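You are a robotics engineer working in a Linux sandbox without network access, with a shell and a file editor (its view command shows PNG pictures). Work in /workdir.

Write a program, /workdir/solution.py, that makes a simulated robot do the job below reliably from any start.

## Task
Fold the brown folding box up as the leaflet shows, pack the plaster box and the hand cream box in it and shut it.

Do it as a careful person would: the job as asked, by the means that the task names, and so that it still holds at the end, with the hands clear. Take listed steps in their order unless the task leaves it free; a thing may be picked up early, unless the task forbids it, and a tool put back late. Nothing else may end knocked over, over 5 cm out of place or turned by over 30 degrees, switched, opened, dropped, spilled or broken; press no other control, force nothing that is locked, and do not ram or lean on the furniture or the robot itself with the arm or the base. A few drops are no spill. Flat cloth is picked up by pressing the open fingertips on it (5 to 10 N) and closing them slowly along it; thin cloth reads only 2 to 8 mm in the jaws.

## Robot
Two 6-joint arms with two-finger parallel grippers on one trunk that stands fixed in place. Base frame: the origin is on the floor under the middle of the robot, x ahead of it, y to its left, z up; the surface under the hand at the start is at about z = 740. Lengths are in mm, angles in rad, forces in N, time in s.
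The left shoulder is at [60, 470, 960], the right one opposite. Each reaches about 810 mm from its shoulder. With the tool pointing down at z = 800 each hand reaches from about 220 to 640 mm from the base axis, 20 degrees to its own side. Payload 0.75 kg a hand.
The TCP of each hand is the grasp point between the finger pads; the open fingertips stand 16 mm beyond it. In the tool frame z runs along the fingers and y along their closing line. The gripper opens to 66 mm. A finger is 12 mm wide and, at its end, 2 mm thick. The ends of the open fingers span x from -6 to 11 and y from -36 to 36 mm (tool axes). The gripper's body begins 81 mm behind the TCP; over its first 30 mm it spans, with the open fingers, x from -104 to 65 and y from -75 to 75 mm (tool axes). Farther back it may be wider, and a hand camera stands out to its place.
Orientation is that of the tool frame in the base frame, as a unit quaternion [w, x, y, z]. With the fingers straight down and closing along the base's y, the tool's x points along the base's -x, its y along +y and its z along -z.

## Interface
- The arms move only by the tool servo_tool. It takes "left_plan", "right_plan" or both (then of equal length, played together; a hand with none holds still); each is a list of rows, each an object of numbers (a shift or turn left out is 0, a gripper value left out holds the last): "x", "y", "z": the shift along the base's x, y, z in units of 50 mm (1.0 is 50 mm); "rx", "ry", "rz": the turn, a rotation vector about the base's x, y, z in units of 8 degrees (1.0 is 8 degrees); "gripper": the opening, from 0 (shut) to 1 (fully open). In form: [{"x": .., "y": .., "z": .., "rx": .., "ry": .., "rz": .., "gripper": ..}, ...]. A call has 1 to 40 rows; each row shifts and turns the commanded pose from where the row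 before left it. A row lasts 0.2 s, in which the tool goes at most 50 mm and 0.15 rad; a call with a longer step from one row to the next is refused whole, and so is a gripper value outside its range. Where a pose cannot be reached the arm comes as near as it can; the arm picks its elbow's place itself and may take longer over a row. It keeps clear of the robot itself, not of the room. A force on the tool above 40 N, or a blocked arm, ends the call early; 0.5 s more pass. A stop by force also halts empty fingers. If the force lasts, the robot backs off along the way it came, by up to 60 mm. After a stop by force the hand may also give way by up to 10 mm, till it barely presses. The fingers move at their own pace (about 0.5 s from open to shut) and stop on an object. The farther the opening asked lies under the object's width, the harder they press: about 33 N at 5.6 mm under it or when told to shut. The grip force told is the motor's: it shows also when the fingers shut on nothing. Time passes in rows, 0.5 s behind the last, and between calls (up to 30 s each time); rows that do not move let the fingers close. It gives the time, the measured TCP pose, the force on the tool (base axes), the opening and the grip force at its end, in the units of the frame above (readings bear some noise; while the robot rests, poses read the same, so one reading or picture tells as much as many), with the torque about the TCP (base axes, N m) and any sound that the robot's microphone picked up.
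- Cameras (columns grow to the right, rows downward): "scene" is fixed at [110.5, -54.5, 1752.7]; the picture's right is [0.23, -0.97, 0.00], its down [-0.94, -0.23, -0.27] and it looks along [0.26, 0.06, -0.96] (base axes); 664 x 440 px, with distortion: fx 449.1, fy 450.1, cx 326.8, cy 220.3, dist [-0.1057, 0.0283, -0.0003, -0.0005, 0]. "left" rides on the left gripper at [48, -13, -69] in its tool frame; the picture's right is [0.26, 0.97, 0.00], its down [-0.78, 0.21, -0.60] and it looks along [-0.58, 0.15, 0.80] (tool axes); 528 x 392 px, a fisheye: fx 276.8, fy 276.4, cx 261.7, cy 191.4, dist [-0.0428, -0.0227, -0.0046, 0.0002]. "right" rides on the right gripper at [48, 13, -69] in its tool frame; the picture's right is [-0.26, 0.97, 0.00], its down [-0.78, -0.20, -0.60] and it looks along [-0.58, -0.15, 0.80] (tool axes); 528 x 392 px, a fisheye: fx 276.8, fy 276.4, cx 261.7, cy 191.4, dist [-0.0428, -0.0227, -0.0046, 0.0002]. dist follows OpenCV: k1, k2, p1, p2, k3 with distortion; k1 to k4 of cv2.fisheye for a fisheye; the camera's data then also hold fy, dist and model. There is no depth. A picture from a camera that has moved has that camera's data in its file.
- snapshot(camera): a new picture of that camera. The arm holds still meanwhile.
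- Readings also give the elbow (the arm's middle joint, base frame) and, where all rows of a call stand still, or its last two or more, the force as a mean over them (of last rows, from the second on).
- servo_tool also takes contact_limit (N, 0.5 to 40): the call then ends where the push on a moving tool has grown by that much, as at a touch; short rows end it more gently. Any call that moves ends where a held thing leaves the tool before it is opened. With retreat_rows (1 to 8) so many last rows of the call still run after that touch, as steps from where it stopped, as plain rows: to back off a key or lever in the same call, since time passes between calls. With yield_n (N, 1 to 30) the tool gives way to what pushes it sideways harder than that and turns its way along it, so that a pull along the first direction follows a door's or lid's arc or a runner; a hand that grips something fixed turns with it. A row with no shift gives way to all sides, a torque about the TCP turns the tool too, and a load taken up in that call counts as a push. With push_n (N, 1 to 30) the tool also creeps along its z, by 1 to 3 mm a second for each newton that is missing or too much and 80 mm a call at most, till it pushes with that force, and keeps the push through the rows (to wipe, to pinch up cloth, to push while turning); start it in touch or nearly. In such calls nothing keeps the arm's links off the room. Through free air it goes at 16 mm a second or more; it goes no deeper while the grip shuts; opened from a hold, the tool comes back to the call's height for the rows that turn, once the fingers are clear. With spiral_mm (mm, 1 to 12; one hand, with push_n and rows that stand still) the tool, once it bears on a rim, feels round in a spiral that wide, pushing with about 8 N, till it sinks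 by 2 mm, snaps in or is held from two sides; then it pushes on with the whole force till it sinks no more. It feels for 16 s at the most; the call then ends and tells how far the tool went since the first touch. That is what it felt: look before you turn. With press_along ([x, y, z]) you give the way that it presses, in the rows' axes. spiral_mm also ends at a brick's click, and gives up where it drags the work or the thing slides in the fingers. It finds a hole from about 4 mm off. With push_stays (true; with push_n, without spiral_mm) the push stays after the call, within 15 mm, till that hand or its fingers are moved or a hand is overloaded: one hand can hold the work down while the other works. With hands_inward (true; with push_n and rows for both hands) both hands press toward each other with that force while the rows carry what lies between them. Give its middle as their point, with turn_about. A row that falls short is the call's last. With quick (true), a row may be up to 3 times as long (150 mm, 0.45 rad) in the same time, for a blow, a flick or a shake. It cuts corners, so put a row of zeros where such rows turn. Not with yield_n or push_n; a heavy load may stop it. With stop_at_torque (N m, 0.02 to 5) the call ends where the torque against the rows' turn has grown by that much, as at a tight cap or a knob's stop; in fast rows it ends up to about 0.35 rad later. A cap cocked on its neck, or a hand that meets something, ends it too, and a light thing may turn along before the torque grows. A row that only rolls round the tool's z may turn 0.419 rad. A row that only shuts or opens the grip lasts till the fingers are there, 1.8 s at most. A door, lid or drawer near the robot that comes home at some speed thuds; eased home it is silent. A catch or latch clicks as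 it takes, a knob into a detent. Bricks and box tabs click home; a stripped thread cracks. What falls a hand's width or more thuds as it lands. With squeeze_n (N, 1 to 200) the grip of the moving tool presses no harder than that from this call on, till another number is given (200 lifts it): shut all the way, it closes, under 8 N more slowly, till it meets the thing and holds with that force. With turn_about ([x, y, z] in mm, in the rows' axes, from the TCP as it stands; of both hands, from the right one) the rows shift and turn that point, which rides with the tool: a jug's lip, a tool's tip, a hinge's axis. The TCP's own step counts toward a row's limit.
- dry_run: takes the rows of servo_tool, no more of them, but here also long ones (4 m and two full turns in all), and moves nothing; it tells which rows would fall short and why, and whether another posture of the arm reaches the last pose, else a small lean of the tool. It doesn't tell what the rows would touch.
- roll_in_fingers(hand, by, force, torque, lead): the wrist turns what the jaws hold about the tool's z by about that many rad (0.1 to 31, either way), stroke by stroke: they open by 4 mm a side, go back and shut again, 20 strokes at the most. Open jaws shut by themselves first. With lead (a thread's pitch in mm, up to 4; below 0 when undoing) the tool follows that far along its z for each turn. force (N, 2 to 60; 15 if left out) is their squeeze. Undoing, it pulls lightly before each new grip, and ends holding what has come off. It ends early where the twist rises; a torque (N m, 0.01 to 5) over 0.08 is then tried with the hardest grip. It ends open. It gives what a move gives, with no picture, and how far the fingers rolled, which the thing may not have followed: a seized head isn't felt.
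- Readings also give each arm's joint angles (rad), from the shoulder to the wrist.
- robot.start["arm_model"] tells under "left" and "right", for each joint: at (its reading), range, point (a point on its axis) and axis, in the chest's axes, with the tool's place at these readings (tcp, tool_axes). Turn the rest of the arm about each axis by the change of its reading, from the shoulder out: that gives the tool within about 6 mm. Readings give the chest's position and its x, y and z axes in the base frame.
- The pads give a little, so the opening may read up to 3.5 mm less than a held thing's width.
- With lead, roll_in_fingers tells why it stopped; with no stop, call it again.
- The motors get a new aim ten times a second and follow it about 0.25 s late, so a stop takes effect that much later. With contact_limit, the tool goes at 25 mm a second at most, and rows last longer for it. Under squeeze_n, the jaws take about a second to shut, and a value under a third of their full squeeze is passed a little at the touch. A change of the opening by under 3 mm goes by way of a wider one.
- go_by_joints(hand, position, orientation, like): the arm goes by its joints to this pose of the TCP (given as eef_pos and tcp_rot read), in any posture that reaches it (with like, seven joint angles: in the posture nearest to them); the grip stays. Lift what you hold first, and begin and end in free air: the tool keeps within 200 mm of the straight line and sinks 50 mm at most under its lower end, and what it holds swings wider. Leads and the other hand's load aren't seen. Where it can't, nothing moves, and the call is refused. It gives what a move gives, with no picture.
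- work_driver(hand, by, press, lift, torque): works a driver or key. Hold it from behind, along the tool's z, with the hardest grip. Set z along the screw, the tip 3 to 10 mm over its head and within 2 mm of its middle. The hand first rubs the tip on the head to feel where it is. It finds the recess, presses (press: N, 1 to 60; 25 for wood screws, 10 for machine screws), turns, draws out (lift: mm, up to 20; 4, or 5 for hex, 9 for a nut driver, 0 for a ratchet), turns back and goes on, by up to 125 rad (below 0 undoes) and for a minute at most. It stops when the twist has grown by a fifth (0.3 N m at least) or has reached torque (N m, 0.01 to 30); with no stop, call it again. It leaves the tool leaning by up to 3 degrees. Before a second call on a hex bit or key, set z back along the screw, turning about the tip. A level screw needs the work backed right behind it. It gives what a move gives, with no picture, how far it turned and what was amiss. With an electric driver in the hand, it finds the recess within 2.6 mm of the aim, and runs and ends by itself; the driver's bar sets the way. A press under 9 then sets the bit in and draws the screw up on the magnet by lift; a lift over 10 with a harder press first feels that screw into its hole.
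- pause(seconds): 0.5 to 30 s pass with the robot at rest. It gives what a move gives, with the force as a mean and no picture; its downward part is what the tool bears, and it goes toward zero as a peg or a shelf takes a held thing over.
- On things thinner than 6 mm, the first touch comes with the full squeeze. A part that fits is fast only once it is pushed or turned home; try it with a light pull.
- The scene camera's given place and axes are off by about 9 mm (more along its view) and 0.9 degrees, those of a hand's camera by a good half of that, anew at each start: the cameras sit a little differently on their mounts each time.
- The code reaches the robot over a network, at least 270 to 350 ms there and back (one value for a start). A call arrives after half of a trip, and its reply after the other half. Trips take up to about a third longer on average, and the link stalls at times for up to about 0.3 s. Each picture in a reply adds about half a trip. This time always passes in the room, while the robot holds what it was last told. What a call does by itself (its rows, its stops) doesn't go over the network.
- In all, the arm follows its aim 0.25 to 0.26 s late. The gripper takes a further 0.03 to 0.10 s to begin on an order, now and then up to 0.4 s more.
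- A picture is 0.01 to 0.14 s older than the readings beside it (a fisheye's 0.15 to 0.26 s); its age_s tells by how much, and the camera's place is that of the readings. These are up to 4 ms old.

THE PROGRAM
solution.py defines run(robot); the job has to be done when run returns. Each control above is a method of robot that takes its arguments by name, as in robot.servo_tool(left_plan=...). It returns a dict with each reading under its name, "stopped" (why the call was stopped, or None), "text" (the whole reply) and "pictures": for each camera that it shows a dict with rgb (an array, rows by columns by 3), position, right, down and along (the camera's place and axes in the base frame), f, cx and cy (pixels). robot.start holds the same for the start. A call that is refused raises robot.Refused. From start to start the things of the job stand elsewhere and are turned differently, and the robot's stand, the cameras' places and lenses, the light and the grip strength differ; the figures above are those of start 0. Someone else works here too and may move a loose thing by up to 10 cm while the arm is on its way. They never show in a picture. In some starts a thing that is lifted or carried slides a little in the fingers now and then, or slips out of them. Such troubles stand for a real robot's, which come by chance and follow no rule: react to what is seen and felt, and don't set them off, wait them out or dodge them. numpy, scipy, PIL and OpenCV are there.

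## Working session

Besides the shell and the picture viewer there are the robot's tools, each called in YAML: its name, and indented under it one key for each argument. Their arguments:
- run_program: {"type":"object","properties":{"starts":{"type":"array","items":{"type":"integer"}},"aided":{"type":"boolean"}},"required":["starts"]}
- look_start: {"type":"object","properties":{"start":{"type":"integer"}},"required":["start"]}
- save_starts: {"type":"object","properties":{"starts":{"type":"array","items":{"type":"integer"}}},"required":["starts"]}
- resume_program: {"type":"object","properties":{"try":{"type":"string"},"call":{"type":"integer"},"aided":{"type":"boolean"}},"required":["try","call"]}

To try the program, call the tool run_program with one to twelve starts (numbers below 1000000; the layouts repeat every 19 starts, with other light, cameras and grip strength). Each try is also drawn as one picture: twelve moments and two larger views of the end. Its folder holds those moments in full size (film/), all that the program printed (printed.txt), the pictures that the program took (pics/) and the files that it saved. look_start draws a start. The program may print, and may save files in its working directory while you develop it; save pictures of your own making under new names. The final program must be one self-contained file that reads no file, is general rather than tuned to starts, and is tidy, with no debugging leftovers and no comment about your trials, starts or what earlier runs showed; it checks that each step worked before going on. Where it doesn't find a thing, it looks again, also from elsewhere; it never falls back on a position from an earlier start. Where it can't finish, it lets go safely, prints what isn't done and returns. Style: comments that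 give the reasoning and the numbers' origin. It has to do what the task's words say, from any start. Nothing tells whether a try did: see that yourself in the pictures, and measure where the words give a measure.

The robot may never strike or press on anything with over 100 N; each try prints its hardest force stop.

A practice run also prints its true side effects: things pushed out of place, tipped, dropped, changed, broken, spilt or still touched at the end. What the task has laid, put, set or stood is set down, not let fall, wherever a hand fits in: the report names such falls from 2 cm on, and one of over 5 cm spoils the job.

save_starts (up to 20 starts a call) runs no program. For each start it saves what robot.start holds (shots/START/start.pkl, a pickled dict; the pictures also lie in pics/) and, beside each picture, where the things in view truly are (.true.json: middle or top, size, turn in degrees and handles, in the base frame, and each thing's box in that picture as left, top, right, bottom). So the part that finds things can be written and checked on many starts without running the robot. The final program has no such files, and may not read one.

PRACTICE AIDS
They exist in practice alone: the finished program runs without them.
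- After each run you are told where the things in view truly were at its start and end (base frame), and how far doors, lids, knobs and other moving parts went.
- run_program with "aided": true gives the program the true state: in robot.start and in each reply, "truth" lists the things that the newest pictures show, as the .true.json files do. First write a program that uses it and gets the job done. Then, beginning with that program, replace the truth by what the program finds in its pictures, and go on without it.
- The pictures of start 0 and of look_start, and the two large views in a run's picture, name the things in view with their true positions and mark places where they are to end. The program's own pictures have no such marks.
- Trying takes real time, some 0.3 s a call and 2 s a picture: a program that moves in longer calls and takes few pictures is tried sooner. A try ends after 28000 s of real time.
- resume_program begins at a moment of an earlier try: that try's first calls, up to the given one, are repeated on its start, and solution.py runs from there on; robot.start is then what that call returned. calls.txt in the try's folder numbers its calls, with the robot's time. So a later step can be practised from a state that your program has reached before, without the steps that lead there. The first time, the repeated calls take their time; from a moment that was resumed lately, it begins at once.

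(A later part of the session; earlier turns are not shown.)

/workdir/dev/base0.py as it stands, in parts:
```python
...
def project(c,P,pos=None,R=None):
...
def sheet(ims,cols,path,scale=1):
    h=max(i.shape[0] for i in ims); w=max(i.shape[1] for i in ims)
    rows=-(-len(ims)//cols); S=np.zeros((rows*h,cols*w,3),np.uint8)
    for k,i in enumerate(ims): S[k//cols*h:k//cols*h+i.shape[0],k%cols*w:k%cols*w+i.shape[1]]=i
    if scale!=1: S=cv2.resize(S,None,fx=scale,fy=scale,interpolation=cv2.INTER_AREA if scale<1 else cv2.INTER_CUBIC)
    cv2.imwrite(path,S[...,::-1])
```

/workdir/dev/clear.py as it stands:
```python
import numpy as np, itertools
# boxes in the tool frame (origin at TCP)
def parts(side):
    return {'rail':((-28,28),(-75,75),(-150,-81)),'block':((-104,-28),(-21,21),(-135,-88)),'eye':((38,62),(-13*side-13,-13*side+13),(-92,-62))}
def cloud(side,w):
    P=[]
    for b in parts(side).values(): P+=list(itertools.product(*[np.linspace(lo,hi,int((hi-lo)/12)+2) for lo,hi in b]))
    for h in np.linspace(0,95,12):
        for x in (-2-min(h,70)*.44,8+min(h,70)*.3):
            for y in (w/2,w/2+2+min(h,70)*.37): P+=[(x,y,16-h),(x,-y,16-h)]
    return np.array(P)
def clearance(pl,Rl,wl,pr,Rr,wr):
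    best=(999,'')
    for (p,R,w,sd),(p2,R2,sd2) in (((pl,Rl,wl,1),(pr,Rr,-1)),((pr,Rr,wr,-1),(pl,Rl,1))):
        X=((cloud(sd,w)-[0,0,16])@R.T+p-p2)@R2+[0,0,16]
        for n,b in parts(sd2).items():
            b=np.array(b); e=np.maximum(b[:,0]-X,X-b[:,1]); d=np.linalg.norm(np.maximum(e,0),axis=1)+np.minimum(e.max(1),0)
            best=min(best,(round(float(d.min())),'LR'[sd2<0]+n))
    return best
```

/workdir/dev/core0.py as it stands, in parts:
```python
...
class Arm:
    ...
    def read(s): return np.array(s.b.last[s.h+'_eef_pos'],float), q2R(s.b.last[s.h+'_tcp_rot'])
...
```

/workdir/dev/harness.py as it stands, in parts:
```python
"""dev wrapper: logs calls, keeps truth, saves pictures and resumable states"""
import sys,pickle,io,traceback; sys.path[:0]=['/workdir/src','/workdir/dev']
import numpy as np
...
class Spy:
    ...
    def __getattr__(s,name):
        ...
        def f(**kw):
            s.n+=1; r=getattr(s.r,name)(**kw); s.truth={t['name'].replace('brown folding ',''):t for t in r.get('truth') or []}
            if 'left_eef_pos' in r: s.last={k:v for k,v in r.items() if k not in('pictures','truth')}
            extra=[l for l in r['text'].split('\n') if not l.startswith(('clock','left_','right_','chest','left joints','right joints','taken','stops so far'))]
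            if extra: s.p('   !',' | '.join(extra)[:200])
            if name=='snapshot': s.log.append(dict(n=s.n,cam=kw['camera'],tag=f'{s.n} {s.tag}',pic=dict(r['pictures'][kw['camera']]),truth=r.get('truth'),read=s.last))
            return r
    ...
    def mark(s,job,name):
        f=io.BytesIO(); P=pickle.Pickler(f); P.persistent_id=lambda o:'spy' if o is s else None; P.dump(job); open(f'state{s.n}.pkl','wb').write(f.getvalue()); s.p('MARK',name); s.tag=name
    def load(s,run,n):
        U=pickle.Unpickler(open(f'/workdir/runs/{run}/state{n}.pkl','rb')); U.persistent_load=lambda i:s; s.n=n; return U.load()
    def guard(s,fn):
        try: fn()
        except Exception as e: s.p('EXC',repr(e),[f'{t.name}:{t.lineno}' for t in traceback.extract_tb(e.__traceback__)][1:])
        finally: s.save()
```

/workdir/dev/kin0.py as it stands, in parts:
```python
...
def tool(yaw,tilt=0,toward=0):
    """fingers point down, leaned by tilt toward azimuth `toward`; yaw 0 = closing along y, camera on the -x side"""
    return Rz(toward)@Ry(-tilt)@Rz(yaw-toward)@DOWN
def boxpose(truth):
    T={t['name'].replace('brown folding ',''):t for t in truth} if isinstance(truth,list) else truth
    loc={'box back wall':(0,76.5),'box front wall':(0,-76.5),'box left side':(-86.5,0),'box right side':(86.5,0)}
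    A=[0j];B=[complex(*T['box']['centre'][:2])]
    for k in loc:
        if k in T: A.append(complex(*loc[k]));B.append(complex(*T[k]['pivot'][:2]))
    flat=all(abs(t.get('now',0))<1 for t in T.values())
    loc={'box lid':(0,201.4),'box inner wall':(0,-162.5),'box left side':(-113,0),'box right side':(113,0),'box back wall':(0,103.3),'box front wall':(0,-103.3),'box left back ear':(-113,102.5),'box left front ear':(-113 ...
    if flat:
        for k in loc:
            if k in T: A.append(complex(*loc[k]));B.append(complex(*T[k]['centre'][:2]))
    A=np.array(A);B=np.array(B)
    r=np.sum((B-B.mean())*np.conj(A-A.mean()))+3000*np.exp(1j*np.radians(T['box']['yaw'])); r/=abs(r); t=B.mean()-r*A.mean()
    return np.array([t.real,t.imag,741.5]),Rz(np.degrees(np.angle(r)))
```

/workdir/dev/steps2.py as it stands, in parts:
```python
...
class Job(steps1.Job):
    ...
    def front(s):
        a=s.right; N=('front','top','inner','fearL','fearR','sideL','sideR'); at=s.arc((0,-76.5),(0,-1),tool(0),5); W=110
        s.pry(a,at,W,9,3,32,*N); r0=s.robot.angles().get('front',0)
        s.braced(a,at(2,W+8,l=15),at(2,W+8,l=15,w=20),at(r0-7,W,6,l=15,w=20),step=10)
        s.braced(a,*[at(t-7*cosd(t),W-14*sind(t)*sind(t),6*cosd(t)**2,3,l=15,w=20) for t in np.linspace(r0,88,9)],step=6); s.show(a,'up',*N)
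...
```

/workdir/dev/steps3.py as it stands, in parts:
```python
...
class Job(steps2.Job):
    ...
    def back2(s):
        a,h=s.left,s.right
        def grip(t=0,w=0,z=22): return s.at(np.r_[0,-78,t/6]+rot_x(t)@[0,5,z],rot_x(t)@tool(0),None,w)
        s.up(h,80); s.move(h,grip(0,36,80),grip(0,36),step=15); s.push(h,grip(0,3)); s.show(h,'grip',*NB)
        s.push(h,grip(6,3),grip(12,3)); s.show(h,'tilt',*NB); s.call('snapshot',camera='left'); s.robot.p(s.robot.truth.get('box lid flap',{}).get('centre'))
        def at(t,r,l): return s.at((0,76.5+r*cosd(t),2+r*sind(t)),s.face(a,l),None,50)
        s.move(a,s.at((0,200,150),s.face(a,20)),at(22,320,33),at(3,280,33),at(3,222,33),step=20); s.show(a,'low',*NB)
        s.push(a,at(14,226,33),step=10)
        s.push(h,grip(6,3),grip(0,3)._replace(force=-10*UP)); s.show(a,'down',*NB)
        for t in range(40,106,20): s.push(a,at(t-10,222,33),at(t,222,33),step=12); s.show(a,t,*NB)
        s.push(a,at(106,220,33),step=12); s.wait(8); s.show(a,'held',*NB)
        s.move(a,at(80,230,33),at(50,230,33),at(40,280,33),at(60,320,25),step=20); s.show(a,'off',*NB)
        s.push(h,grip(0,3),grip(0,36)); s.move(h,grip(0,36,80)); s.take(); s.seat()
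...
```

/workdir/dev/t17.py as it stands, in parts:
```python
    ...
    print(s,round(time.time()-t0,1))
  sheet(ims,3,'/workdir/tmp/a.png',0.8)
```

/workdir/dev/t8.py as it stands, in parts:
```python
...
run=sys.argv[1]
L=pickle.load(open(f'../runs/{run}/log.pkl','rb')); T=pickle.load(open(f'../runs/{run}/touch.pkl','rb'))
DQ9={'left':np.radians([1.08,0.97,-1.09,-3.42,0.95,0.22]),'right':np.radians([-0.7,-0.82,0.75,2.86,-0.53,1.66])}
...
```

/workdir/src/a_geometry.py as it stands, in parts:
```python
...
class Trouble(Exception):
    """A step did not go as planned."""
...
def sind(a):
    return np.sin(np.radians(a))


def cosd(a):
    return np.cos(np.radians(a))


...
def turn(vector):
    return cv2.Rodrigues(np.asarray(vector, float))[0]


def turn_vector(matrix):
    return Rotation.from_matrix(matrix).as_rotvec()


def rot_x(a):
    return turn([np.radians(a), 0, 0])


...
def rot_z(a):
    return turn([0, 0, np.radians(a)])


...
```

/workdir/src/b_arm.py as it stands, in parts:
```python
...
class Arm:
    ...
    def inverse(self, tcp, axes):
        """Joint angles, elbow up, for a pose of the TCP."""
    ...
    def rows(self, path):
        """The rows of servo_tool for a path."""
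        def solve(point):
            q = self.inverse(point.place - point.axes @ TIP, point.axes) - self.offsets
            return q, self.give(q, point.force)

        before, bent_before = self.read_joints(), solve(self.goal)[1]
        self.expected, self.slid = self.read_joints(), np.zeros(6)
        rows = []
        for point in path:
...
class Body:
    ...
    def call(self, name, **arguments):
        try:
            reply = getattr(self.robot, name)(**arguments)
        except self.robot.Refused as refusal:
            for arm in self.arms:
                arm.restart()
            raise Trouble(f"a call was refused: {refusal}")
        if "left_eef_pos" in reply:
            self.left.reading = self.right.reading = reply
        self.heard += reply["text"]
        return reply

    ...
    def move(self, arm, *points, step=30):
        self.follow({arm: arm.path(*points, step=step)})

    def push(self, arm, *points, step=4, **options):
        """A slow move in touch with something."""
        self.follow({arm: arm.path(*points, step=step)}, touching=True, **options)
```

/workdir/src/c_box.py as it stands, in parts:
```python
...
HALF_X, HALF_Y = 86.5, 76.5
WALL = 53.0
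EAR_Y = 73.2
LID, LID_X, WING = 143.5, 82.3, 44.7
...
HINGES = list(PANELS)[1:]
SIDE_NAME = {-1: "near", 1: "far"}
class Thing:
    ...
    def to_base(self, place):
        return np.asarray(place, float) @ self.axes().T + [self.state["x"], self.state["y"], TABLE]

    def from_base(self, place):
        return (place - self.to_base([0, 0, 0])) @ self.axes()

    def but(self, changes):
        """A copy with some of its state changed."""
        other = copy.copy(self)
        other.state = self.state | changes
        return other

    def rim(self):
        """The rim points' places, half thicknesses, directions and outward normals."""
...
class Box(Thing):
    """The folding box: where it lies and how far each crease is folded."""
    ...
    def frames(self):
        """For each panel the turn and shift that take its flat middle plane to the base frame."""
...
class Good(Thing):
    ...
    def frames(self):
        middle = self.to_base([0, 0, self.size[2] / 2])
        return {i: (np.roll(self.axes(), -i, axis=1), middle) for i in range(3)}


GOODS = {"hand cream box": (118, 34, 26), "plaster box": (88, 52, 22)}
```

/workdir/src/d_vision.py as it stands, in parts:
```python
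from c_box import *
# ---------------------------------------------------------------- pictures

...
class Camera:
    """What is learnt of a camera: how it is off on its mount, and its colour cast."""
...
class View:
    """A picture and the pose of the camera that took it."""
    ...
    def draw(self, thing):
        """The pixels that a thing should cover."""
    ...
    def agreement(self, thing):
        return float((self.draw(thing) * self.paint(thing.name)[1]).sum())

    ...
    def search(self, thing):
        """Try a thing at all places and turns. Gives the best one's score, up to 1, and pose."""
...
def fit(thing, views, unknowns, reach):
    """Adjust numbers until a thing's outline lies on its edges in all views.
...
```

```bash
cd /workdir && cat > src/e_eyes.py <<'EOF'
from d_vision import *
# ---------------------------------------------------------------- keeping track of the box

# Where the box is worked on: both arms reach all of it there.
BENCH = {"x": 388.0, "y": 78.0, "yaw": 2.0}
# Poses for calibration: place (y toward the hand's own side), yaw and lean. Their wide turns
# tell the errors of the joints from those of the camera's mount.
OUTLOOKS = (((-40, 80, 200), 0, 10), ((0, 140, 150), -90, 15), ((0, 40, 70), -90, 5),
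            ((0, 110, 130), 90, 50), ((-30, 120, 120), 0, 35), ((-70, 70, 60), 0, 0),
            ((90, 60, 60), 90, 20), ((-80, 40, 60), 90, 15))


class Observer(Body):
    """The robot with its cameras, and what it has seen of the box."""

    def __init__(self, robot):
        super().__init__(robot)
        self.box = Box()
        self.cameras = {name: Camera(robot.start["pictures"][name], arm) for name, arm in
                        (("scene", None), ("left", self.left), ("right", self.right))}

    def look(self, name):
        return View(self.cameras[name], self.call("snapshot", camera=name)["pictures"][name])

    def at(self, place, axes, opening=JAW, finger=None, force=SLACK):
        """A Point from the box's axes. The place is that of the middle between the fingertips,
        or of the fingertip that lies in the direction `finger`.
        """
        side = 0 if finger is None else np.sign(np.dot(finger, axes[:, 1]))
        axes = self.box.axes() @ axes
        # The middle of a fingertip lies 3 mm along the tool's x.
        return Point(self.box.to_base(place) - axes @ [3, side * opening / 2, 0], axes, opening,
                     self.box.axes() @ force)

    @staticmethod
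    def facing(arm, lean):
        """Fingers side by side across the box, leaning in from the arm's own end of it."""
        return tool(90 * arm.side, lean, -90 * arm.side)

    def lid_is_up(self):
        return self.box.rim()[0][:, 2].max() > TABLE + 125

    def rise(self, arm, height):
        place = np.r_[arm.goal.place[:2], max(TABLE + height, arm.goal.place[2])]
        return Point(force=SLACK), Point(place)

    def park(self, *arms):
        """Out of the scene camera's sight of the table."""
        self.follow({arm: arm.path(*self.rise(arm, 200),
                                   Point(np.array([300, 440 * arm.side, TABLE + 260]), tool(0), JAW),
                                   step=45) for arm in arms})

    def stand_by(self, *arms):
        """To where each hand is out of the other's way and its camera sees the whole box."""
        paths = {}
        for arm in arms:
            if arm is self.left and self.lid_is_up():
                points = *self.rise(arm, 270), self.at((-60, 230, 270), tool(0, 10, -90))
            else:
                points = *self.rise(arm, 80), self.at((0, 115 * arm.side, 130), self.facing(arm, 45))
            paths[arm] = arm.path(*points)
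        self.follow(paths)

    def find_box(self):
        """Search the whole table for the box, from above and failing that from the hands."""
        for name in self.cameras:
            score, pose = self.look(name).search(self.box)
            if score > 0.5:
                self.box.state |= pose
                return
        raise Trouble("the folding box is not to be seen")

    def calibrate(self, count):
        """Find the errors of joints and cameras from pictures of the flat blank."""
        self.park(*self.arms)
        self.find_box()
        views = [self.look("scene")]
        for arm in self.arms:
            k = arm.side
            anchor = np.array([BENCH["x"], k * max(k * self.box.state["y"], -50), TABLE])
            for place, yaw, lean in OUTLOOKS[:count]:
                self.move(arm, Point(anchor + np.multiply(place, (1, k, 1)),
                                     tool(k * yaw, lean, -90 * k)), Point())
                views.append(self.look(arm.name))
            self.park(arm)
        # The deviations are those that the robot's description gives.
        unknowns = [(self.box.state, "x", 20), (self.box.state, "y", 20), (self.box.state, "yaw", 3)]
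        for camera in self.cameras.values():
            scale = 0.6 if camera.arm else 1
            unknowns += [(camera.error, i, scale * (7 if i < 3 else 0.012)) for i in range(6)]
        unknowns += [(arm.offsets, i, 0.03) for arm in self.arms for i in range(6)]
        confirmed, in_view, _ = fit(self.box, views, unknowns, 50)
        if confirmed.sum() < 40 * len(views) or np.any(confirmed < 0.7 * in_view - 5):
            raise Trouble("the pictures of the blank do not agree; it may have been moved")

    def survey(self, cameras=("left", "right", "scene"), expected=None):
        """Measure where the box lies, and the creases for which an angle is expected."""
        expected = expected or {}
        state = self.box.state
        views = [self.look(name) for name in cameras]
        pose = [(state, "x", 10), (state, "y", 10), (state, "yaw", 4)]
        before = dict(state)
        for guide in [None] + views[::-1]:
            state |= before | expected
            if guide:
                state |= guide.search(self.box)[1]
            fit(self.box, views, pose, 20)
            for name, angle in 2 * list(expected.items()):
                # Where a panel does not show in the outline, the expected angle stands.
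                state[name] = max(np.arange(-70, 150, 7.0), key=lambda a: sum(
                    view.agreement(self.box.but({name: a})) for view in views) - 2 * abs(a - angle))
            confirmed, in_view, _ = fit(self.box, views,
                                        pose + [(state, name, 10) for name in expected], 12)
            if confirmed.sum() > max(25, 0.6 * in_view.sum()):
                return
        state |= before
        raise Trouble("the box does not look as it should")

    def require(self, name, low, high):
        if not low <= self.box.state[name] <= high:
            raise Trouble(f"the {name} is at {self.box.state[name]:.0f} degrees")
EOF
cat > src/f_fold.py <<'EOF'
from e_eyes import *
# ---------------------------------------------------------------- folding

# A crease that is held for this long keeps 0.6 of its angle, so 155 degrees leave a right angle.
SETTING = 8
AHEAD = np.array([0, 1.0, 0])


class Folder(Observer):
    """The steps of the leaflet. The left hand works at the lid's end, the right at the front."""

    def other(self, arm):
        return self.right if arm is self.left else self.left

    def off_bench(self):
        """How far the box is from its working place, in units of what the arms' reach allows."""
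        return max(abs(self.box.state[key] - BENCH[key]) / room
                   for key, room in (("x", 8), ("y", 10), ("yaw", 4)))

    def slide_blank(self):
        """Both hands press on the blank and slide it to the working place."""
        for _ in range(5):
            if self.off_bench() < 0.4:
                return

            def on(arm, z, force=SLACK):
                return self.at((0, 135 * arm.side - 30, z), self.facing(arm, 30), force=force)

            self.follow({arm: arm.path(on(arm, 70), on(arm, 16)) for arm in self.arms})
            paths = {arm: [on(arm, 5), on(arm, 5, -8 * UP)] for arm in self.arms}
            first = dict(self.box.state)
            for t in np.linspace(0, 1, 7):
                self.box.state |= {key: first[key] + t * (BENCH[key] - first[key]) for key in BENCH}
                for arm in self.arms:
                    paths[arm].append(on(arm, 5, -8 * UP))
            self.follow({arm: arm.path(*paths[arm], step=7) for arm in self.arms}, touching=True)
            self.stand_by(*self.arms)
            self.survey()
        raise Trouble("the blank does not slide to where both hands reach it")

    def hold(self, arm, x, y, force=16, height=80):
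        """Press the floor on the table with both fingertips."""
        axes = self.facing(arm, 15 if arm is self.left else 28)
        self.move(arm, *self.rise(arm, height), self.at((x, y, height), axes),
                  self.at((x, y, 15), axes))
        self.push(arm, self.at((x, y, 3), axes), self.at((x, y, 3), axes, force=-force * UP))

    def braced(self, arm, *points, step=3):
        """A push during which the holding hand leans against it, so that the box stays put."""
        holder, path = self.other(arm), arm.path(*points, step=step)
        brace = [holder.goal._replace(force=np.r_[-0.65 * point.force[:2], holder.goal.force[2]])
                 for point in path]
        self.follow({arm: path, holder: brace}, touching=True)

    def around(self, hinge, outward, axes):
        """Gives Points for the outer fingertip by its angle and radius about a crease of the floor.

        It presses toward the crease and pulls along the arc; the hand leans out by `lean`.
        """
        hinge, outward = np.r_[hinge, 0.5], np.r_[outward, 0.0]

        def point(angle, radius, press=0, pull=0, lean=5, lift=0, opening=JAW):
            radial = outward * cosd(angle) + UP * sind(angle)
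            along = UP * cosd(angle) - outward * sind(angle)
            return self.at(hinge + radius * radial + lift * UP,
                           turn(np.cross(UP, outward) * np.radians(lean)) @ axes,
                           opening, outward, pull * along - press * radial)

        return point

    def pry(self, arm, point, radii, angles, press, pull):
        """Lift a flat panel by the friction of a fingertip that is pressed against its edge."""
        width = radii[0]
        self.move(arm, point(0, width + 6, lift=80), point(0, width + 6, lift=10))
        self.braced(arm, point(0, width + 6), point(0, width + 6, 0, -3), point(0, width, 4, -3),
                    point(0, width, press, -3))
        self.braced(arm, *[point(angle, radius, press, pull)
                           for angle, radius in zip(angles, radii)], step=width / 15)
        self.wait(3)
        self.braced(arm, point(angles[-1], radii[-1]), point(angles[-1] - 5, width + 10), step=10)

    def raise_side(self, k):
        """Step 2. The side is folded over to its stop, from where it springs back to upright."""
        arm, name = self.left, SIDE_NAME[k] + " side"
        if self.box.state[name] < 12:
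            self.hold(self.right, -20 * k, 5, 20)
            self.survey(("left", "scene"))
            self.pry(arm, self.around((k * HALF_X, 28), (k, 0), self.facing(arm, 3)),
                     [WALL] * 7, np.linspace(4, 42, 7), 14, 5)
            self.hold(self.right, -20 * k, -25, height=15)
            start = 16
        else:
            self.hold(self.right, -20 * k, -25)
            self.survey(("left", "scene"))
            start = min(self.box.state[name], 70)
        point = self.around((k * HALF_X, 50), (k, 0), self.facing(arm, 15))

        def under(angle, touch=1):
            # The edge now lies 11 mm up the finger's pad, which leans by 12 degrees.
            x, z = WALL * cosd(angle) + 1.5 * sind(angle) - 2.3, WALL * sind(angle) - 11
            return point(np.degrees(np.arctan2(z, x)), np.hypot(x, z) + 7 * (1 - touch),
                         touch * np.interp(angle, [10, 30, 60], [8, 6, 0]),
                         touch * min(4, (angle - start) / 3), lean=8)

        if arm.goal.place[2] > TABLE + 70:
            self.move(arm, point(0, WALL + 8, lift=80))
        self.braced(arm, under(start, 0), step=8)
        self.braced(arm, *[under(angle) for angle in np.linspace(start, 75, 9)], step=4)
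        self.braced(arm, *[point(angle, 40, 0, np.interp(angle, [130, 160], [5, 12]), lift=1,
                                 lean=np.interp(angle, [90, 130, 160], [8, 5, 0]))
                           for angle in np.linspace(85, 156, 6)], step=4)
        lowest = arm.goal.place[2]
        for _ in range(3):
            short = arm.pose()[0][2] - lowest
            if short > 1 and arm.force()[2] < 28:
                self.push(arm, Point(arm.goal.place - min(short, 6) * UP))
        self.wait(SETTING)
        self.braced(arm, point(100, 45), point(90, 90), step=10)
        self.stand_by(*self.arms)
        self.survey(expected={name: 94, SIDE_NAME[k] + " front ear": -30,
                              SIDE_NAME[k] + " back ear": -30})
        self.require(name, 88, 104)

    def fold_ear(self, k, e):
        """Step 3. One finger sweeps the ear in; then the jaws pinch it against its side."""
        arm = self.left if e > 0 else self.right
        name = SIDE_NAME[k] + (" back ear" if e > 0 else " front ear")
        self.hold(self.other(arm), 18 * k, -5 - 20 * e)
        self.survey((arm.name, "scene"))

        def point(angle, radius, z, opening, finger, shift=(0, 0)):
            x, y = np.add(shift, (88 - radius * sind(angle), EAR_Y + radius * cosd(angle)))
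            return self.at((k * x, e * y, z), self.facing(arm, 20), opening, (k * finger, 0, 0))

        def sweep(angle, opening, radius=45, z=9):
            # Pushed higher up, the ear would tilt the side and dig into the floor.
            return point(angle, radius, z, opening, 1, (0, 5))

        def pinch(angle, opening, radius=38, z=29, inward=0):
            return point(angle, radius, z, opening, -1, (-inward, 0))

        if self.box.state[name] < 45:
            behind = np.clip(self.box.state[name] - 20, -65, -30)
            self.move(arm, sweep(behind, JAW, 60, 80), sweep(behind, JAW, 60))
            self.push(arm, sweep(0, JAW), sweep(25, 50), *[sweep(a, 30) for a in (50, 75, 100)],
                      step=8)
            self.wait(5)
            self.move(arm, sweep(70, 30), sweep(35, 30, 62), pinch(32, 44, 68), step=15)
        else:
            self.move(arm, pinch(32, 44, 68, 80), pinch(32, 44, 68))
        self.push(arm, pinch(105, 44), step=10)
        self.push(arm, pinch(106, 37), pinch(120, 33), step=30)
        self.push(arm, pinch(132, 28, 36, inward=2), pinch(143, 23, 36, inward=3), step=30)
        self.wait(SETTING)
        self.move(arm, pinch(125, 32, 36, inward=3), pinch(100, 39), pinch(75, 39),
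                  pinch(70, 39, z=85), step=20)
        self.stand_by(*self.arms)
        self.survey(expected={name: 86, SIDE_NAME[k] + " side": 91})
        self.require(name, 76, 100)

    def raise_front(self):
        """Step 4."""
        arm = self.right
        self.hold(self.left, 0, 15)
        self.survey(("right", "scene"))
        point = self.around((0, -HALF_Y), (0, -1), tool(0))
        # The three panels buckle as they rise, so their edge comes nearer to the crease.
        angles = np.linspace(4, 46, 8)
        self.pry(arm, point, 110 - angles ** 2 / 200, angles, 9, 3)
        self.braced(arm, point(2, 120, lean=15), point(2, 120, lean=15, opening=20), step=10)
        self.braced(arm, *[point(angle, 104 - 10 * sind(angle), 4 * cosd(angle) ** 2, 2, lean=15,
                                 opening=20) for angle in np.linspace(2, 88, 9)], step=6)
        self.wait(3)
        self.survey(("right", "scene"), {"front wall": 75, "wall top": 25})
        self.require("front wall", 55, 100)

    def roll_front(self):
        """Step 5. One finger rolls the inner wall over the ears; the other backs the front wall."""
        arm = self.right

        def point(y, z, opening, lean=15, press=0):
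            return self.at((0, y, z), tool(0, lean, 90), opening, AHEAD, -press * UP)

        self.move(arm, point(-124, 104, 20), point(-124, 134, 20), point(-180, 134, 10),
                  point(-180, 45, 10), step=15)
        self.push(arm, point(-119, 72, 10), point(-82, 86, 10), step=6)
        for angle, opening in ((30, 25), (60, 42), (90, 52), (110, 48)):
            self.push(arm, point(-74 + 36 * sind(angle), 53 + 36 * cosd(angle), opening), step=8)
        # The box is let go, so that it centres itself between the closing fingers.
        self.stand_by(self.left)
        self.heard = ""
        for y, z, opening, lean, press in ((-42, 30, 40, 8, 0), (-46, 23, 36, 2, 0),
                                           (-52, 20, 27, 2, 0), (-58, 20, 20, 2, 0),
                                           (-62, 20, 16, 2, 0), (-66, 19, 12, 2, 3),
                                           (-69, 17, 8, 2, 8), (-69, 14, 8, 2, 16)):
            self.push(arm, point(y, z, opening, lean, press), step=8)
        self.move(arm, point(-60, 19, 26, 2), point(-60, 100, 26, 2), step=10)
        self.stand_by(arm)
        self.box.state |= {"wall top": 82, "inner wall": 97}
        self.box.state |= {name: 90 for name in HINGES if name.endswith(("side", "ear"))}
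        self.survey(expected={"front wall": 90})
        self.require("front wall", 82, 98)

    def hold_front(self, x=0):
        """Press on the top of the front wall, leaning away from the lid."""
        arm = self.right

        def point(z, press=0):
            return self.at((x, -70, z), self.facing(arm, 45), force=-press * UP)

        self.move(arm, *self.rise(arm, 70), point(70))
        self.push(arm, point(59), point(59, 14))

    def seat_tabs(self):
        """The end of step 5: each of the two tabs clicks into the floor."""
        for x in (0, -30, 30):
            self.hold_front(x)
            if self.heard.count("click") >= 2:
                self.stand_by(self.right)
                return self.survey()
        raise Trouble("the tabs have not clicked")

    def raise_back(self):
        """Step 6. The right hand tips the tray, so that the left gets under the far end of the lid."""
        arm, holder = self.left, self.right

        def grip(tilt=0, opening=3, z=22, press=0):
            return self.at([0, -78, tilt / 6] + rot_x(tilt) @ [0, 5, z], tool(0, tilt, 90), opening,
                           force=-press * UP)

        def sweep(angle, radius, z=2):
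            return self.at((0, HALF_Y + radius * cosd(angle), z + radius * sind(angle)),
                           self.facing(arm, 33), 50)

        self.move(holder, grip(0, 36, 80), grip(0, 36), step=15)
        self.push(holder, grip())
        self.push(holder, grip(6), grip(12))
        self.move(arm, sweep(22, 320), sweep(3, 280), sweep(3, 222), step=20)
        self.push(arm, sweep(14, 226), step=10)
        self.push(holder, grip(6), grip(press=10))
        self.push(arm, *[sweep(angle, 222) for angle in range(30, 101, 10)], step=12)
        self.wait(3)
        self.move(arm, sweep(80, 226), sweep(60, 226), sweep(45, 226), step=20)
        self.push(holder, grip(), grip(0, 36))
        self.move(holder, grip(0, 36, 80))
        self.hold_front()
        # With the back wall stopped by the ears, the lid's own crease gives.
        self.push(arm, *[sweep(angle, 222) for angle in range(50, 91, 10)],
                  *[sweep(angle, 165, 54) for angle in range(100, 143, 7)], step=15)
        self.wait(SETTING)
        self.move(arm, sweep(110, 170, 54), sweep(85, 222), sweep(60, 230), sweep(60, 300), step=20)
        self.box.state |= {"back wall": 47, "lid": 27}
        self.stand_by(arm)
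        self.survey(expected={"back wall": 47, "lid": 27})
        self.require("back wall", 35, 70)
        self.require("lid", 12, 45)

    def twist(self, name, grip, angles, approach, opening):
        """Grip a panel of the raised lid and turn it through these angles about its crease."""
        arm = self.left
        self.move(arm, grip(angles[0], approach, opening))
        self.survey(expected={key: self.box.state[key] for key in ("back wall", "lid")})
        self.move(arm, grip(angles[0], approach, opening), grip(angles[0], 0, opening), step=20)
        self.push(arm, Point(opening=0))
        if arm.width() < 0.8:
            raise Trouble(f"the fingers have missed the {name}")
        self.push(arm, *[grip(angle) for angle in angles], step=8)
        self.wait(SETTING)
        rest = 0.61 * angles[-1]
        self.push(arm, grip(0.8 * angles[-1]), grip(rest), step=8)
        self.push(arm, Point(opening=25))
        self.move(arm, grip(rest, approach, 25))
        self.stand_by(arm)

    def on_panel(self, name, place, slant, hand, opening, changes):
        """A Point with a panel between the jaws, coming from the flap's end."""
        axes, shift = self.box.but(changes).frames()[name]
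        jaws = axes @ rot_z(slant) @ np.array([[-hand, 0, 0], [0, 0, -1], [0, -hand, 0]])
        return Point(shift + axes @ np.r_[place, 0] - 3 * jaws[:, 0], jaws, opening, SLACK)

    def fold_wing(self, k):
        """Step 7. As the wing nears the lid, the hand slants to stay clear of that."""
        name = SIDE_NAME[k] + " wing"

        def grip(angle, out=0, opening=0):
            return self.on_panel(name, (118 * k, 233 + out), -k * np.interp(angle, [80, 145], [10, 42]),
                                 k, opening, {name: angle})

        self.twist(name, grip, np.linspace(self.box.state[name], 160, 17), 110, 50)
        self.survey(expected={"lid": 21, "flap": -39, name: 93})
        self.require(name, 86, 110)

    def fold_flap(self):
        """The rest of step 7. The lid is bent back a little, to make room for the hand."""
        state = self.box.state

        def grip(angle, out=0, opening=0):
            bend = np.interp(angle, [state["flap"], state["flap"] + 60], [0, 1])
            changes = {"flap": angle, "lid": state["lid"] - 8 * bend,
                       "back wall": state["back wall"] - 5 * bend}
            return self.on_panel("flap", (0, 288 + out), max(angle, 0) / 4, 1, opening, changes)

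        self.twist("flap", grip, np.linspace(state["flap"], 100, 14), 65, JAW)
        self.survey(expected={"lid": 23, "flap": 56})
        self.require("flap", 40, 100)

    def shut(self):
        """Step 8. One left finger keeps the back wall up while the other lowers the lid."""
        arm, helper = self.left, self.right

        def behind(y, z, lean):
            return self.at((0, y, z), tool(0, lean, -90), finger=AHEAD - UP)

        def before(y, z, press=0):
            return self.at((0, y, z), self.facing(helper, 47), force=-press * UP)

        # The right fingertips keep the box from sliding away.
        self.move(helper, before(-100, 70), before(-95, 28), before(-83, 28), step=15)
        self.move(arm, behind(300, 200, 40), behind(225, 44, 55), step=20)
        self.push(arm, behind(95, 44, 55), step=8)
        self.push(arm, behind(80, 44, 45), behind(80, 44, 38), behind(80, 44, 32))
        self.box.state["back wall"] = 90
        self.survey(("right", "scene"), {"lid": 64, "flap": 56})
        self.require("lid", 55, 70)
        y, z = HALF_Y - LID * sind(self.box.state["lid"]), 54.5 + LID * cosd(self.box.state["lid"])
        arc = [before(y - 4 - 31 * sind(angle), z + 31 * cosd(angle))
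               for angle in np.linspace(100, 183, 9)]
        self.move(helper, before(-135, 32), before(-135, z + 5), arc[0], step=20)
        # The flap has to point back at the hinge to pass behind the front wall.
        self.push(helper, *arc)
        self.follow({helper: helper.path(before(-62, 68), step=4),
                     arm: arm.path(behind(80, 43, 27), behind(80, 42, 23), step=1.5)}, touching=True)
        self.move(helper, before(-100, 75), step=10)
        self.survey(("right", "scene"), {"lid": 78, "flap": 96})
        self.require("flap", 80, 130)
        self.push(arm, behind(80, 42, 18), behind(80, 42, 14))
        self.move(helper, before(-90, 90), before(-58, 85))
        self.push(helper, before(-58, 60), before(-58, 60, 4))
        self.move(arm, behind(90, 55, 25), behind(130, 130, 25), step=10)
        self.wait(SETTING)
        self.box.state |= {"back wall": 89, "lid": 92, "flap": 88}
        self.stand_by(*self.arms)
        self.survey(expected={"lid": 92, "flap": 88})
        self.require("lid", 87, 99)
EOF
cat > dev/trace.py <<'EOF'
"""dev: run a Job with a trace of truth after each call"""
import sys,pickle,io,traceback,time; sys.path[:0]=['/workdir/src','/workdir/dev']
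import numpy as np, cv2
from kin0 import boxpose
from clear import clearance
try: from h_job import *
except ImportError: from f_fold import *; Job=Folder
import e_eyes
np.set_printoptions(precision=1,suppress=True,linewidth=200)
TN={n:'box '+n.replace('near','left').replace('far','right').replace('wing','lid wing').replace('flap','lid flap') for n in HINGES}
SH={n:''.join(w[0] for w in n.split()).upper() if ' ' in n and n[:3] in('nea','far') else n.replace('wall','').strip() for n in HINGES}
def ints(v): return '('+','.join(str(int(round(x))) for x in v)+')'
class Spy:
    def __init__(s,robot): s.r=robot; s.start=robot.start; s.Refused=robot.Refused; s.n=0; s.out=open('log.txt','w'); s.log=[]; s.T={}; s.shown={}; s.job=None; s.last={}; s.pose=None; s.t0=time.time(); s.take(robot.start)
    def p(s,*a): print(s.n,*a,file=s.out,flush=True)
    def take(s,r):
        T={t['name'].replace('brown folding ',''):t for t in r.get('truth') or []}; s.T|=T
        if 'box' in T: c,R=boxpose(T); s.pose=np.r_[(c+R@[0,1.5,0])[:2],np.degrees(turn_vector(R)[2])]
    def true(s): return {n:s.T[TN[n]]['now'] for n in HINGES if TN[n] in s.T}|({} if s.pose is None else dict(zip(('x','y','yaw'),s.pose)))
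    def changes(s):
        o=[]; t=s.true()
        for n in HINGES:
            if n in t and abs(t[n]-s.shown.get(n,0))>1.5: o.append(f'{SH[n]}={t[n]:.0f}'); s.shown[n]=t[n]
        if s.pose is not None:
            v=np.r_[s.pose,s.T['box']['tilt']]
            if abs(v-s.shown.get('pose',0)).max()>1.9: o.append('box'+ints(v)); s.shown['pose']=v
        for n in GOODS:
            if n in s.T:
                v=np.r_[s.T[n]['centre'],s.T[n]['yaw'],s.T[n].get('tilt',0)]-[0,0,740,0,0]
                if abs(v-s.shown.get(n,0)).max()>2.5: o.append(n.split()[-2]+ints(v)); s.shown[n]=v
        return ' '.join(o)
    def where(s):
        st=[f for f in traceback.extract_stack() if '/src/' in f.filename and 'b_arm' not in f.filename and f.name not in('braced','look','survey')]
        return f'{st[-1].name}:{st[-1].lineno}' if st else ''
    def __getattr__(s,name):
        if name.startswith('__'): raise AttributeError(name)
        def f(**kw):
            s.n+=1; r=getattr(s.r,name)(**kw); s.take(r); j=s.job
            if 'left_eef_pos' in r: s.last={k:v for k,v in r.items() if k not in('pictures','truth')}
            extra=[l for l in r['text'].split('\n') if not l.startswith(('clock','left_','right_','chest','left joints','right joints','taken','stops so far'))]
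            o=[]
            if name=='snapshot':
                pic=dict(r['pictures'][kw['camera']]); pic['rgb']=cv2.imencode('.jpg',pic['rgb'],[cv2.IMWRITE_JPEG_QUALITY,97,cv2.IMWRITE_JPEG_SAMPLING_FACTOR,cv2.IMWRITE_JPEG_SAMPLING_FACTOR_444])[1]
                s.log.append(dict(n=s.n,cam=kw['camera'],tag=s.where(),pic=pic,true=s.true(),T=dict(s.T),read=s.last))
            elif j and name=='servo_tool':
                for a in j.arms: a.reading=r
                for a in j.arms:
                    if a.name+'_plan' in kw:
                        A=j.box.axes(); p=a.pose()[0]; o.append(f'{a.name[0].upper()}{ints(j.box.from_base(p))} e{ints((p-a.goal.place)@A)} F{ints(a.force()@A)} w{a.width():.0f}')
                c=clearance(*j.left.pose(),j.left.width(),*j.right.pose(),j.right.width())
                if c[0]<8: o.append(f'NEAR{c}')
            ch=s.changes()
            if extra or ch or (o and not s.where().startswith(('stand_by','park','calib'))): s.p(s.where(),*o,ch,*(['!',' | '.join(extra)[:130]] if extra else []))
            return r
        return f
    def dump(s,job):
        f=io.BytesIO(); P=pickle.Pickler(f); P.persistent_id=lambda o:'spy' if o is s else None
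        for a in job.arms: a.reading={k:v for k,v in a.reading.items() if k not in('pictures','truth')}
        P.dump(job); return f.getvalue()
    def mark(s,name): open(f'state{s.n}.pkl','wb').write(s.dump(s.job)); s.p('== MARK',name,f't={time.time()-s.t0:.0f}')
    def load(s,run,n):
        U=pickle.Unpickler(open(f'/workdir/runs/{run}/state{n}.pkl','rb')); U.persistent_load=lambda i:s; s.n=n; s.job=U.load(); return s.job
    def guard(s,fn):
        try: fn()
        except Exception as e: s.p('EXC',repr(e),[f'{t.name}:{t.lineno}' for t in traceback.extract_tb(e.__traceback__)][2:])
        finally: pickle.dump(s.log,open('log.pkl','wb')); s.p('END',{SH.get(k,k):round(v) for k,v in s.true().items()})
LAST={}
def spyfit(*a,_f=fit): LAST['fit']=_f(*a); return LAST['fit']
e_eyes.fit=spyfit
class Traced(Job):
    def __init__(s,spy): super().__init__(spy); spy.job=s
    def report(s,tag,names):
        t=s.robot.true(); st=s.box.state; ok,n,sd=LAST['fit']
        s.robot.p('  ',tag,'err',np.array([st[k]-t.get(k,0) for k in('x','y','yaw')]),*[f'{SH[k]} {st[k]:.0f}/{t.get(k,-99):.0f}~{d:.0f}' for k,d in zip(names,sd[3:])],*[f'{a}/{b}' for a,b in zip(ok,n)])
    def survey(s,cameras=("left","right","scene"),expected=None):
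        before=s.robot.dump(s); n0=len(s.robot.log)
        try: return super().survey(cameras,expected)
        finally:
            s.report('see',expected or {}); s.robot.log[-1]|=dict(survey=dict(job=before,count=len(s.robot.log)-n0,expected=expected),after=dict(s.box.state))
    def calibrate(s,count):
        try: return super().calibrate(count)
        finally: s.report('cal',{}); s.robot.p('   off',*[np.degrees(a.offsets) for a in s.arms])
EOF
cat > solution.py <<'EOF'
import sys; sys.path.insert(0,'/workdir/dev')
sys.modules.pop('trace',None)
from trace import *
def run(robot):
    s=Spy(robot); s.guard(lambda:main(s))
def main(spy):
    s=Traced(spy); s.calibrate(4); spy.mark('cal'); s.slide_blank(); s.calibrate(8); s.stand_by(*s.arms); spy.mark('slid')
    for f,*a in ((s.raise_side,-1),(s.raise_side,1),(s.fold_ear,1,1),(s.fold_ear,-1,1),(s.fold_ear,-1,-1),(s.fold_ear,1,-1),(s.raise_front,),(s.roll_front,),(s.seat_tabs,),(s.raise_back,),(s.fold_wing,-1),(s.fold_wing,1),(s.fold_flap,),(s.stand_by,s.right),(s.shut,)):
        f(*a); spy.mark(f.__name__)
EOF
mv dev/trace.py dev/tracer.py; sed -i '/sys.modules.pop/d; s/from trace import/from tracer import/' solution.py
cat > dev/fake.py <<'EOF'
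"""dev: reach/clearance check of all steps with a perfect robot"""
from tracer import *
class Dry(Job):
    def __init__(s,pose,offs=None):
        r=pickle.load(open('/workdir/shots/0/start.pkl','rb')); s.left,s.right=Arm('left',r),Arm('right',r); s.arms=(s.left,s.right); s.box=Box(); s.box.state|=pose; s.notes={}; s.carrying=False
        for i,a in enumerate(s.arms):
            a.pose=lambda a=a:(a.goal.place,a.goal.axes); a.width=lambda:5
            if offs is not None: a.offsets=offs[i]
    heard=property(lambda s:'click click',lambda s,v:None)
    def wait(s,t): pass
    def survey(s,cameras=None,expected=None): s.box.state|=expected or {}
    def follow(s,paths,touching=False,**k):
        w=Spy.where(None); n=max(map(len,paths.values()))
        for i in range(n):
            for a,p in paths.items():
                g=p[min(i,len(p)-1)]; q0=a.inverse(a.goal.place-a.goal.axes@TIP,a.goal.axes); a.goal=g; q=a.inverse(g.place-g.axes@TIP,g.axes)
                if q[2]<0.5: s.notes[w+' elbow']=min(s.notes.get(w+' elbow',9),round(float(q[2]),2))
                if abs(q-q0).max()>0.35: s.notes[w+' jump']=round(float(abs(q-q0).max()),2)
                if abs(q[5])>2.9: s.notes[w+' roll']=round(float(q[5]),2)
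                if q[4]>2.05 or q[4]<.2: s.notes[w+' pitch']=round(float(q[4]),2)
            if s.near and (i%3==0 or i==n-1):
                c=clearance(*s.left.goal[:3],*s.right.goal[:3])
                if c[0]<12: s.notes[w+' near']=min(s.notes.get(w+' near',(99,)),c)
def dry(pose,near=False,offs=None):
    s=Dry(pose,offs); s.near=near; s.stand_by(*s.arms); bad=[]
    for f,*a in ((s.raise_side,-1),(s.raise_side,1),(s.fold_ear,1,1),(s.fold_ear,-1,1),(s.fold_ear,-1,-1),(s.fold_ear,1,-1),(s.raise_front,),(s.roll_front,),(s.seat_tabs,),(s.raise_back,),(s.fold_wing,-1),(s.fold_wing,1),(s.fold_flap,),(s.stand_by,s.right),(s.shut,)):
        try: f(*a)
        except Trouble as e: bad.append(([f'{t.name}:{t.lineno}' for t in traceback.extract_tb(e.__traceback__) if 'f_fold' in t.filename],a,str(e)[4:9]))
    return bad,s.notes
if __name__=='__main__':
    print(dry(BENCH,True))
    for k,d in (('x',12),('x',-12),('y',14),('y',-14),('y',-25),('yaw',6),('yaw',-6)): print(k,d,dry(BENCH|{k:BENCH[k]+d})[0])
EOF
cd dev; python3 fake.py
```

```text
([], {'roll_front:188 near': (11, 'Leye'), 'stand_by:62 near': (-4, 'Leye')})
x 12 [(['fold_ear:153'], [1, -1], 'right')]
x -12 []
y 14 [(['fold_ear:153'], [1, -1], 'right')]
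y -14 []
y -25 []
yaw 6 [(['fold_ear:153'], [1, -1], 'right')]
yaw -6 []
```

```bash
cd /workdir && python3 - <<'EOF'
p='/workdir/src/f_fold.py'; s=open(p).read()
s=s.replace("return self.at((k * x, e * y, z), self.facing(arm, 20), opening, (k * finger, 0, 0))","return self.at((k * x, e * y, z), axes, opening, (k * finger, 0, 0))")
s=s.replace('''        self.hold(self.other(arm), 18 * k, -5 - 20 * e)
''','''        axes = self.facing(arm, 26 if name == "far front ear" else 18)
        self.hold(self.other(arm), 18 * k, -5 - 20 * e)
''')
s=s.replace('''        self.stand_by(self.left)
        self.heard = ""''','''        self.move(self.left, Point(force=SLACK), self.at((0, 65, 85), self.facing(self.left, 15)))
        self.stand_by(self.left)
        self.heard = ""''')
open(p,'w').write(s)
EOF
cat > dev/sheet.py <<'EOF'
"""sheet.py run n1 n2 ... : logged pictures (call numbers, or a-b) with the estimated (green) and true (red) outline"""
from tracer import *
from base0 import sheet
import glob,os
def logof(run): return pickle.load(open(glob.glob(f'/workdir/runs/{run}')[-1]+'/log.pkl','rb'))
def thaw(b):
    U=pickle.Unpickler(io.BytesIO(b)); U.persistent_load=lambda i:None; return U.load()
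def pic(l): return l['pic']|{'rgb':cv2.imdecode(l['pic']['rgb'],1)}
def view(job,l):
    for a in job.arms: a.reading=l['read']
    return View(job.cameras[l['cam']],pic(l))
def outline(im,v,t,col): cv2.drawContours(im,cv2.findContours(v.draw(t),cv2.RETR_LIST,cv2.CHAIN_APPROX_NONE)[0],-1,col,1)
def tile(L,i):
    l=L[i]; im=pic(l)['rgb']; S=next((x for x in L[i:i+3] if 'survey' in x),None); c=np.array([332,220])
    if S and not os.environ.get('RAW'):
        j=thaw(S['survey']['job']); v=view(j,l); outline(im,v,j.box.but(l['true']),(255,0,0)); outline(im,v,j.box.but(S['after']),(0,255,0)); c=v.project(j.box.to_base([0,30,0])).astype(int)
        if l['cam']=='scene': c=np.clip(c,(132,98),(531,341)); im=cv2.resize(im[c[1]-98:c[1]+98,c[0]-132:c[0]+132],(528,392),interpolation=cv2.INTER_CUBIC)
    im=cv2.resize(im,(528,392)); cv2.putText(im,f"{l['n']} {l['cam'][0]} {l['tag']}",(5,385),0,0.6,(255,255,0),2); return im
if __name__=='__main__':
    ims=[]
    for a in sys.argv[1:]:
        if '_' in a: L=logof(a); continue
        lo,hi=(list(map(int,a.split('-')))*2)[:2]; ims+=[tile(L,i) for i,l in enumerate(L) if lo<=l['n']<=hi]
    cols=int(os.environ.get('C',min(3,len(ims)))); sheet(ims,cols,'/workdir/tmp/a.png',float(os.environ.get('S',0.8)))
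EOF
```

```text
(no output)
```

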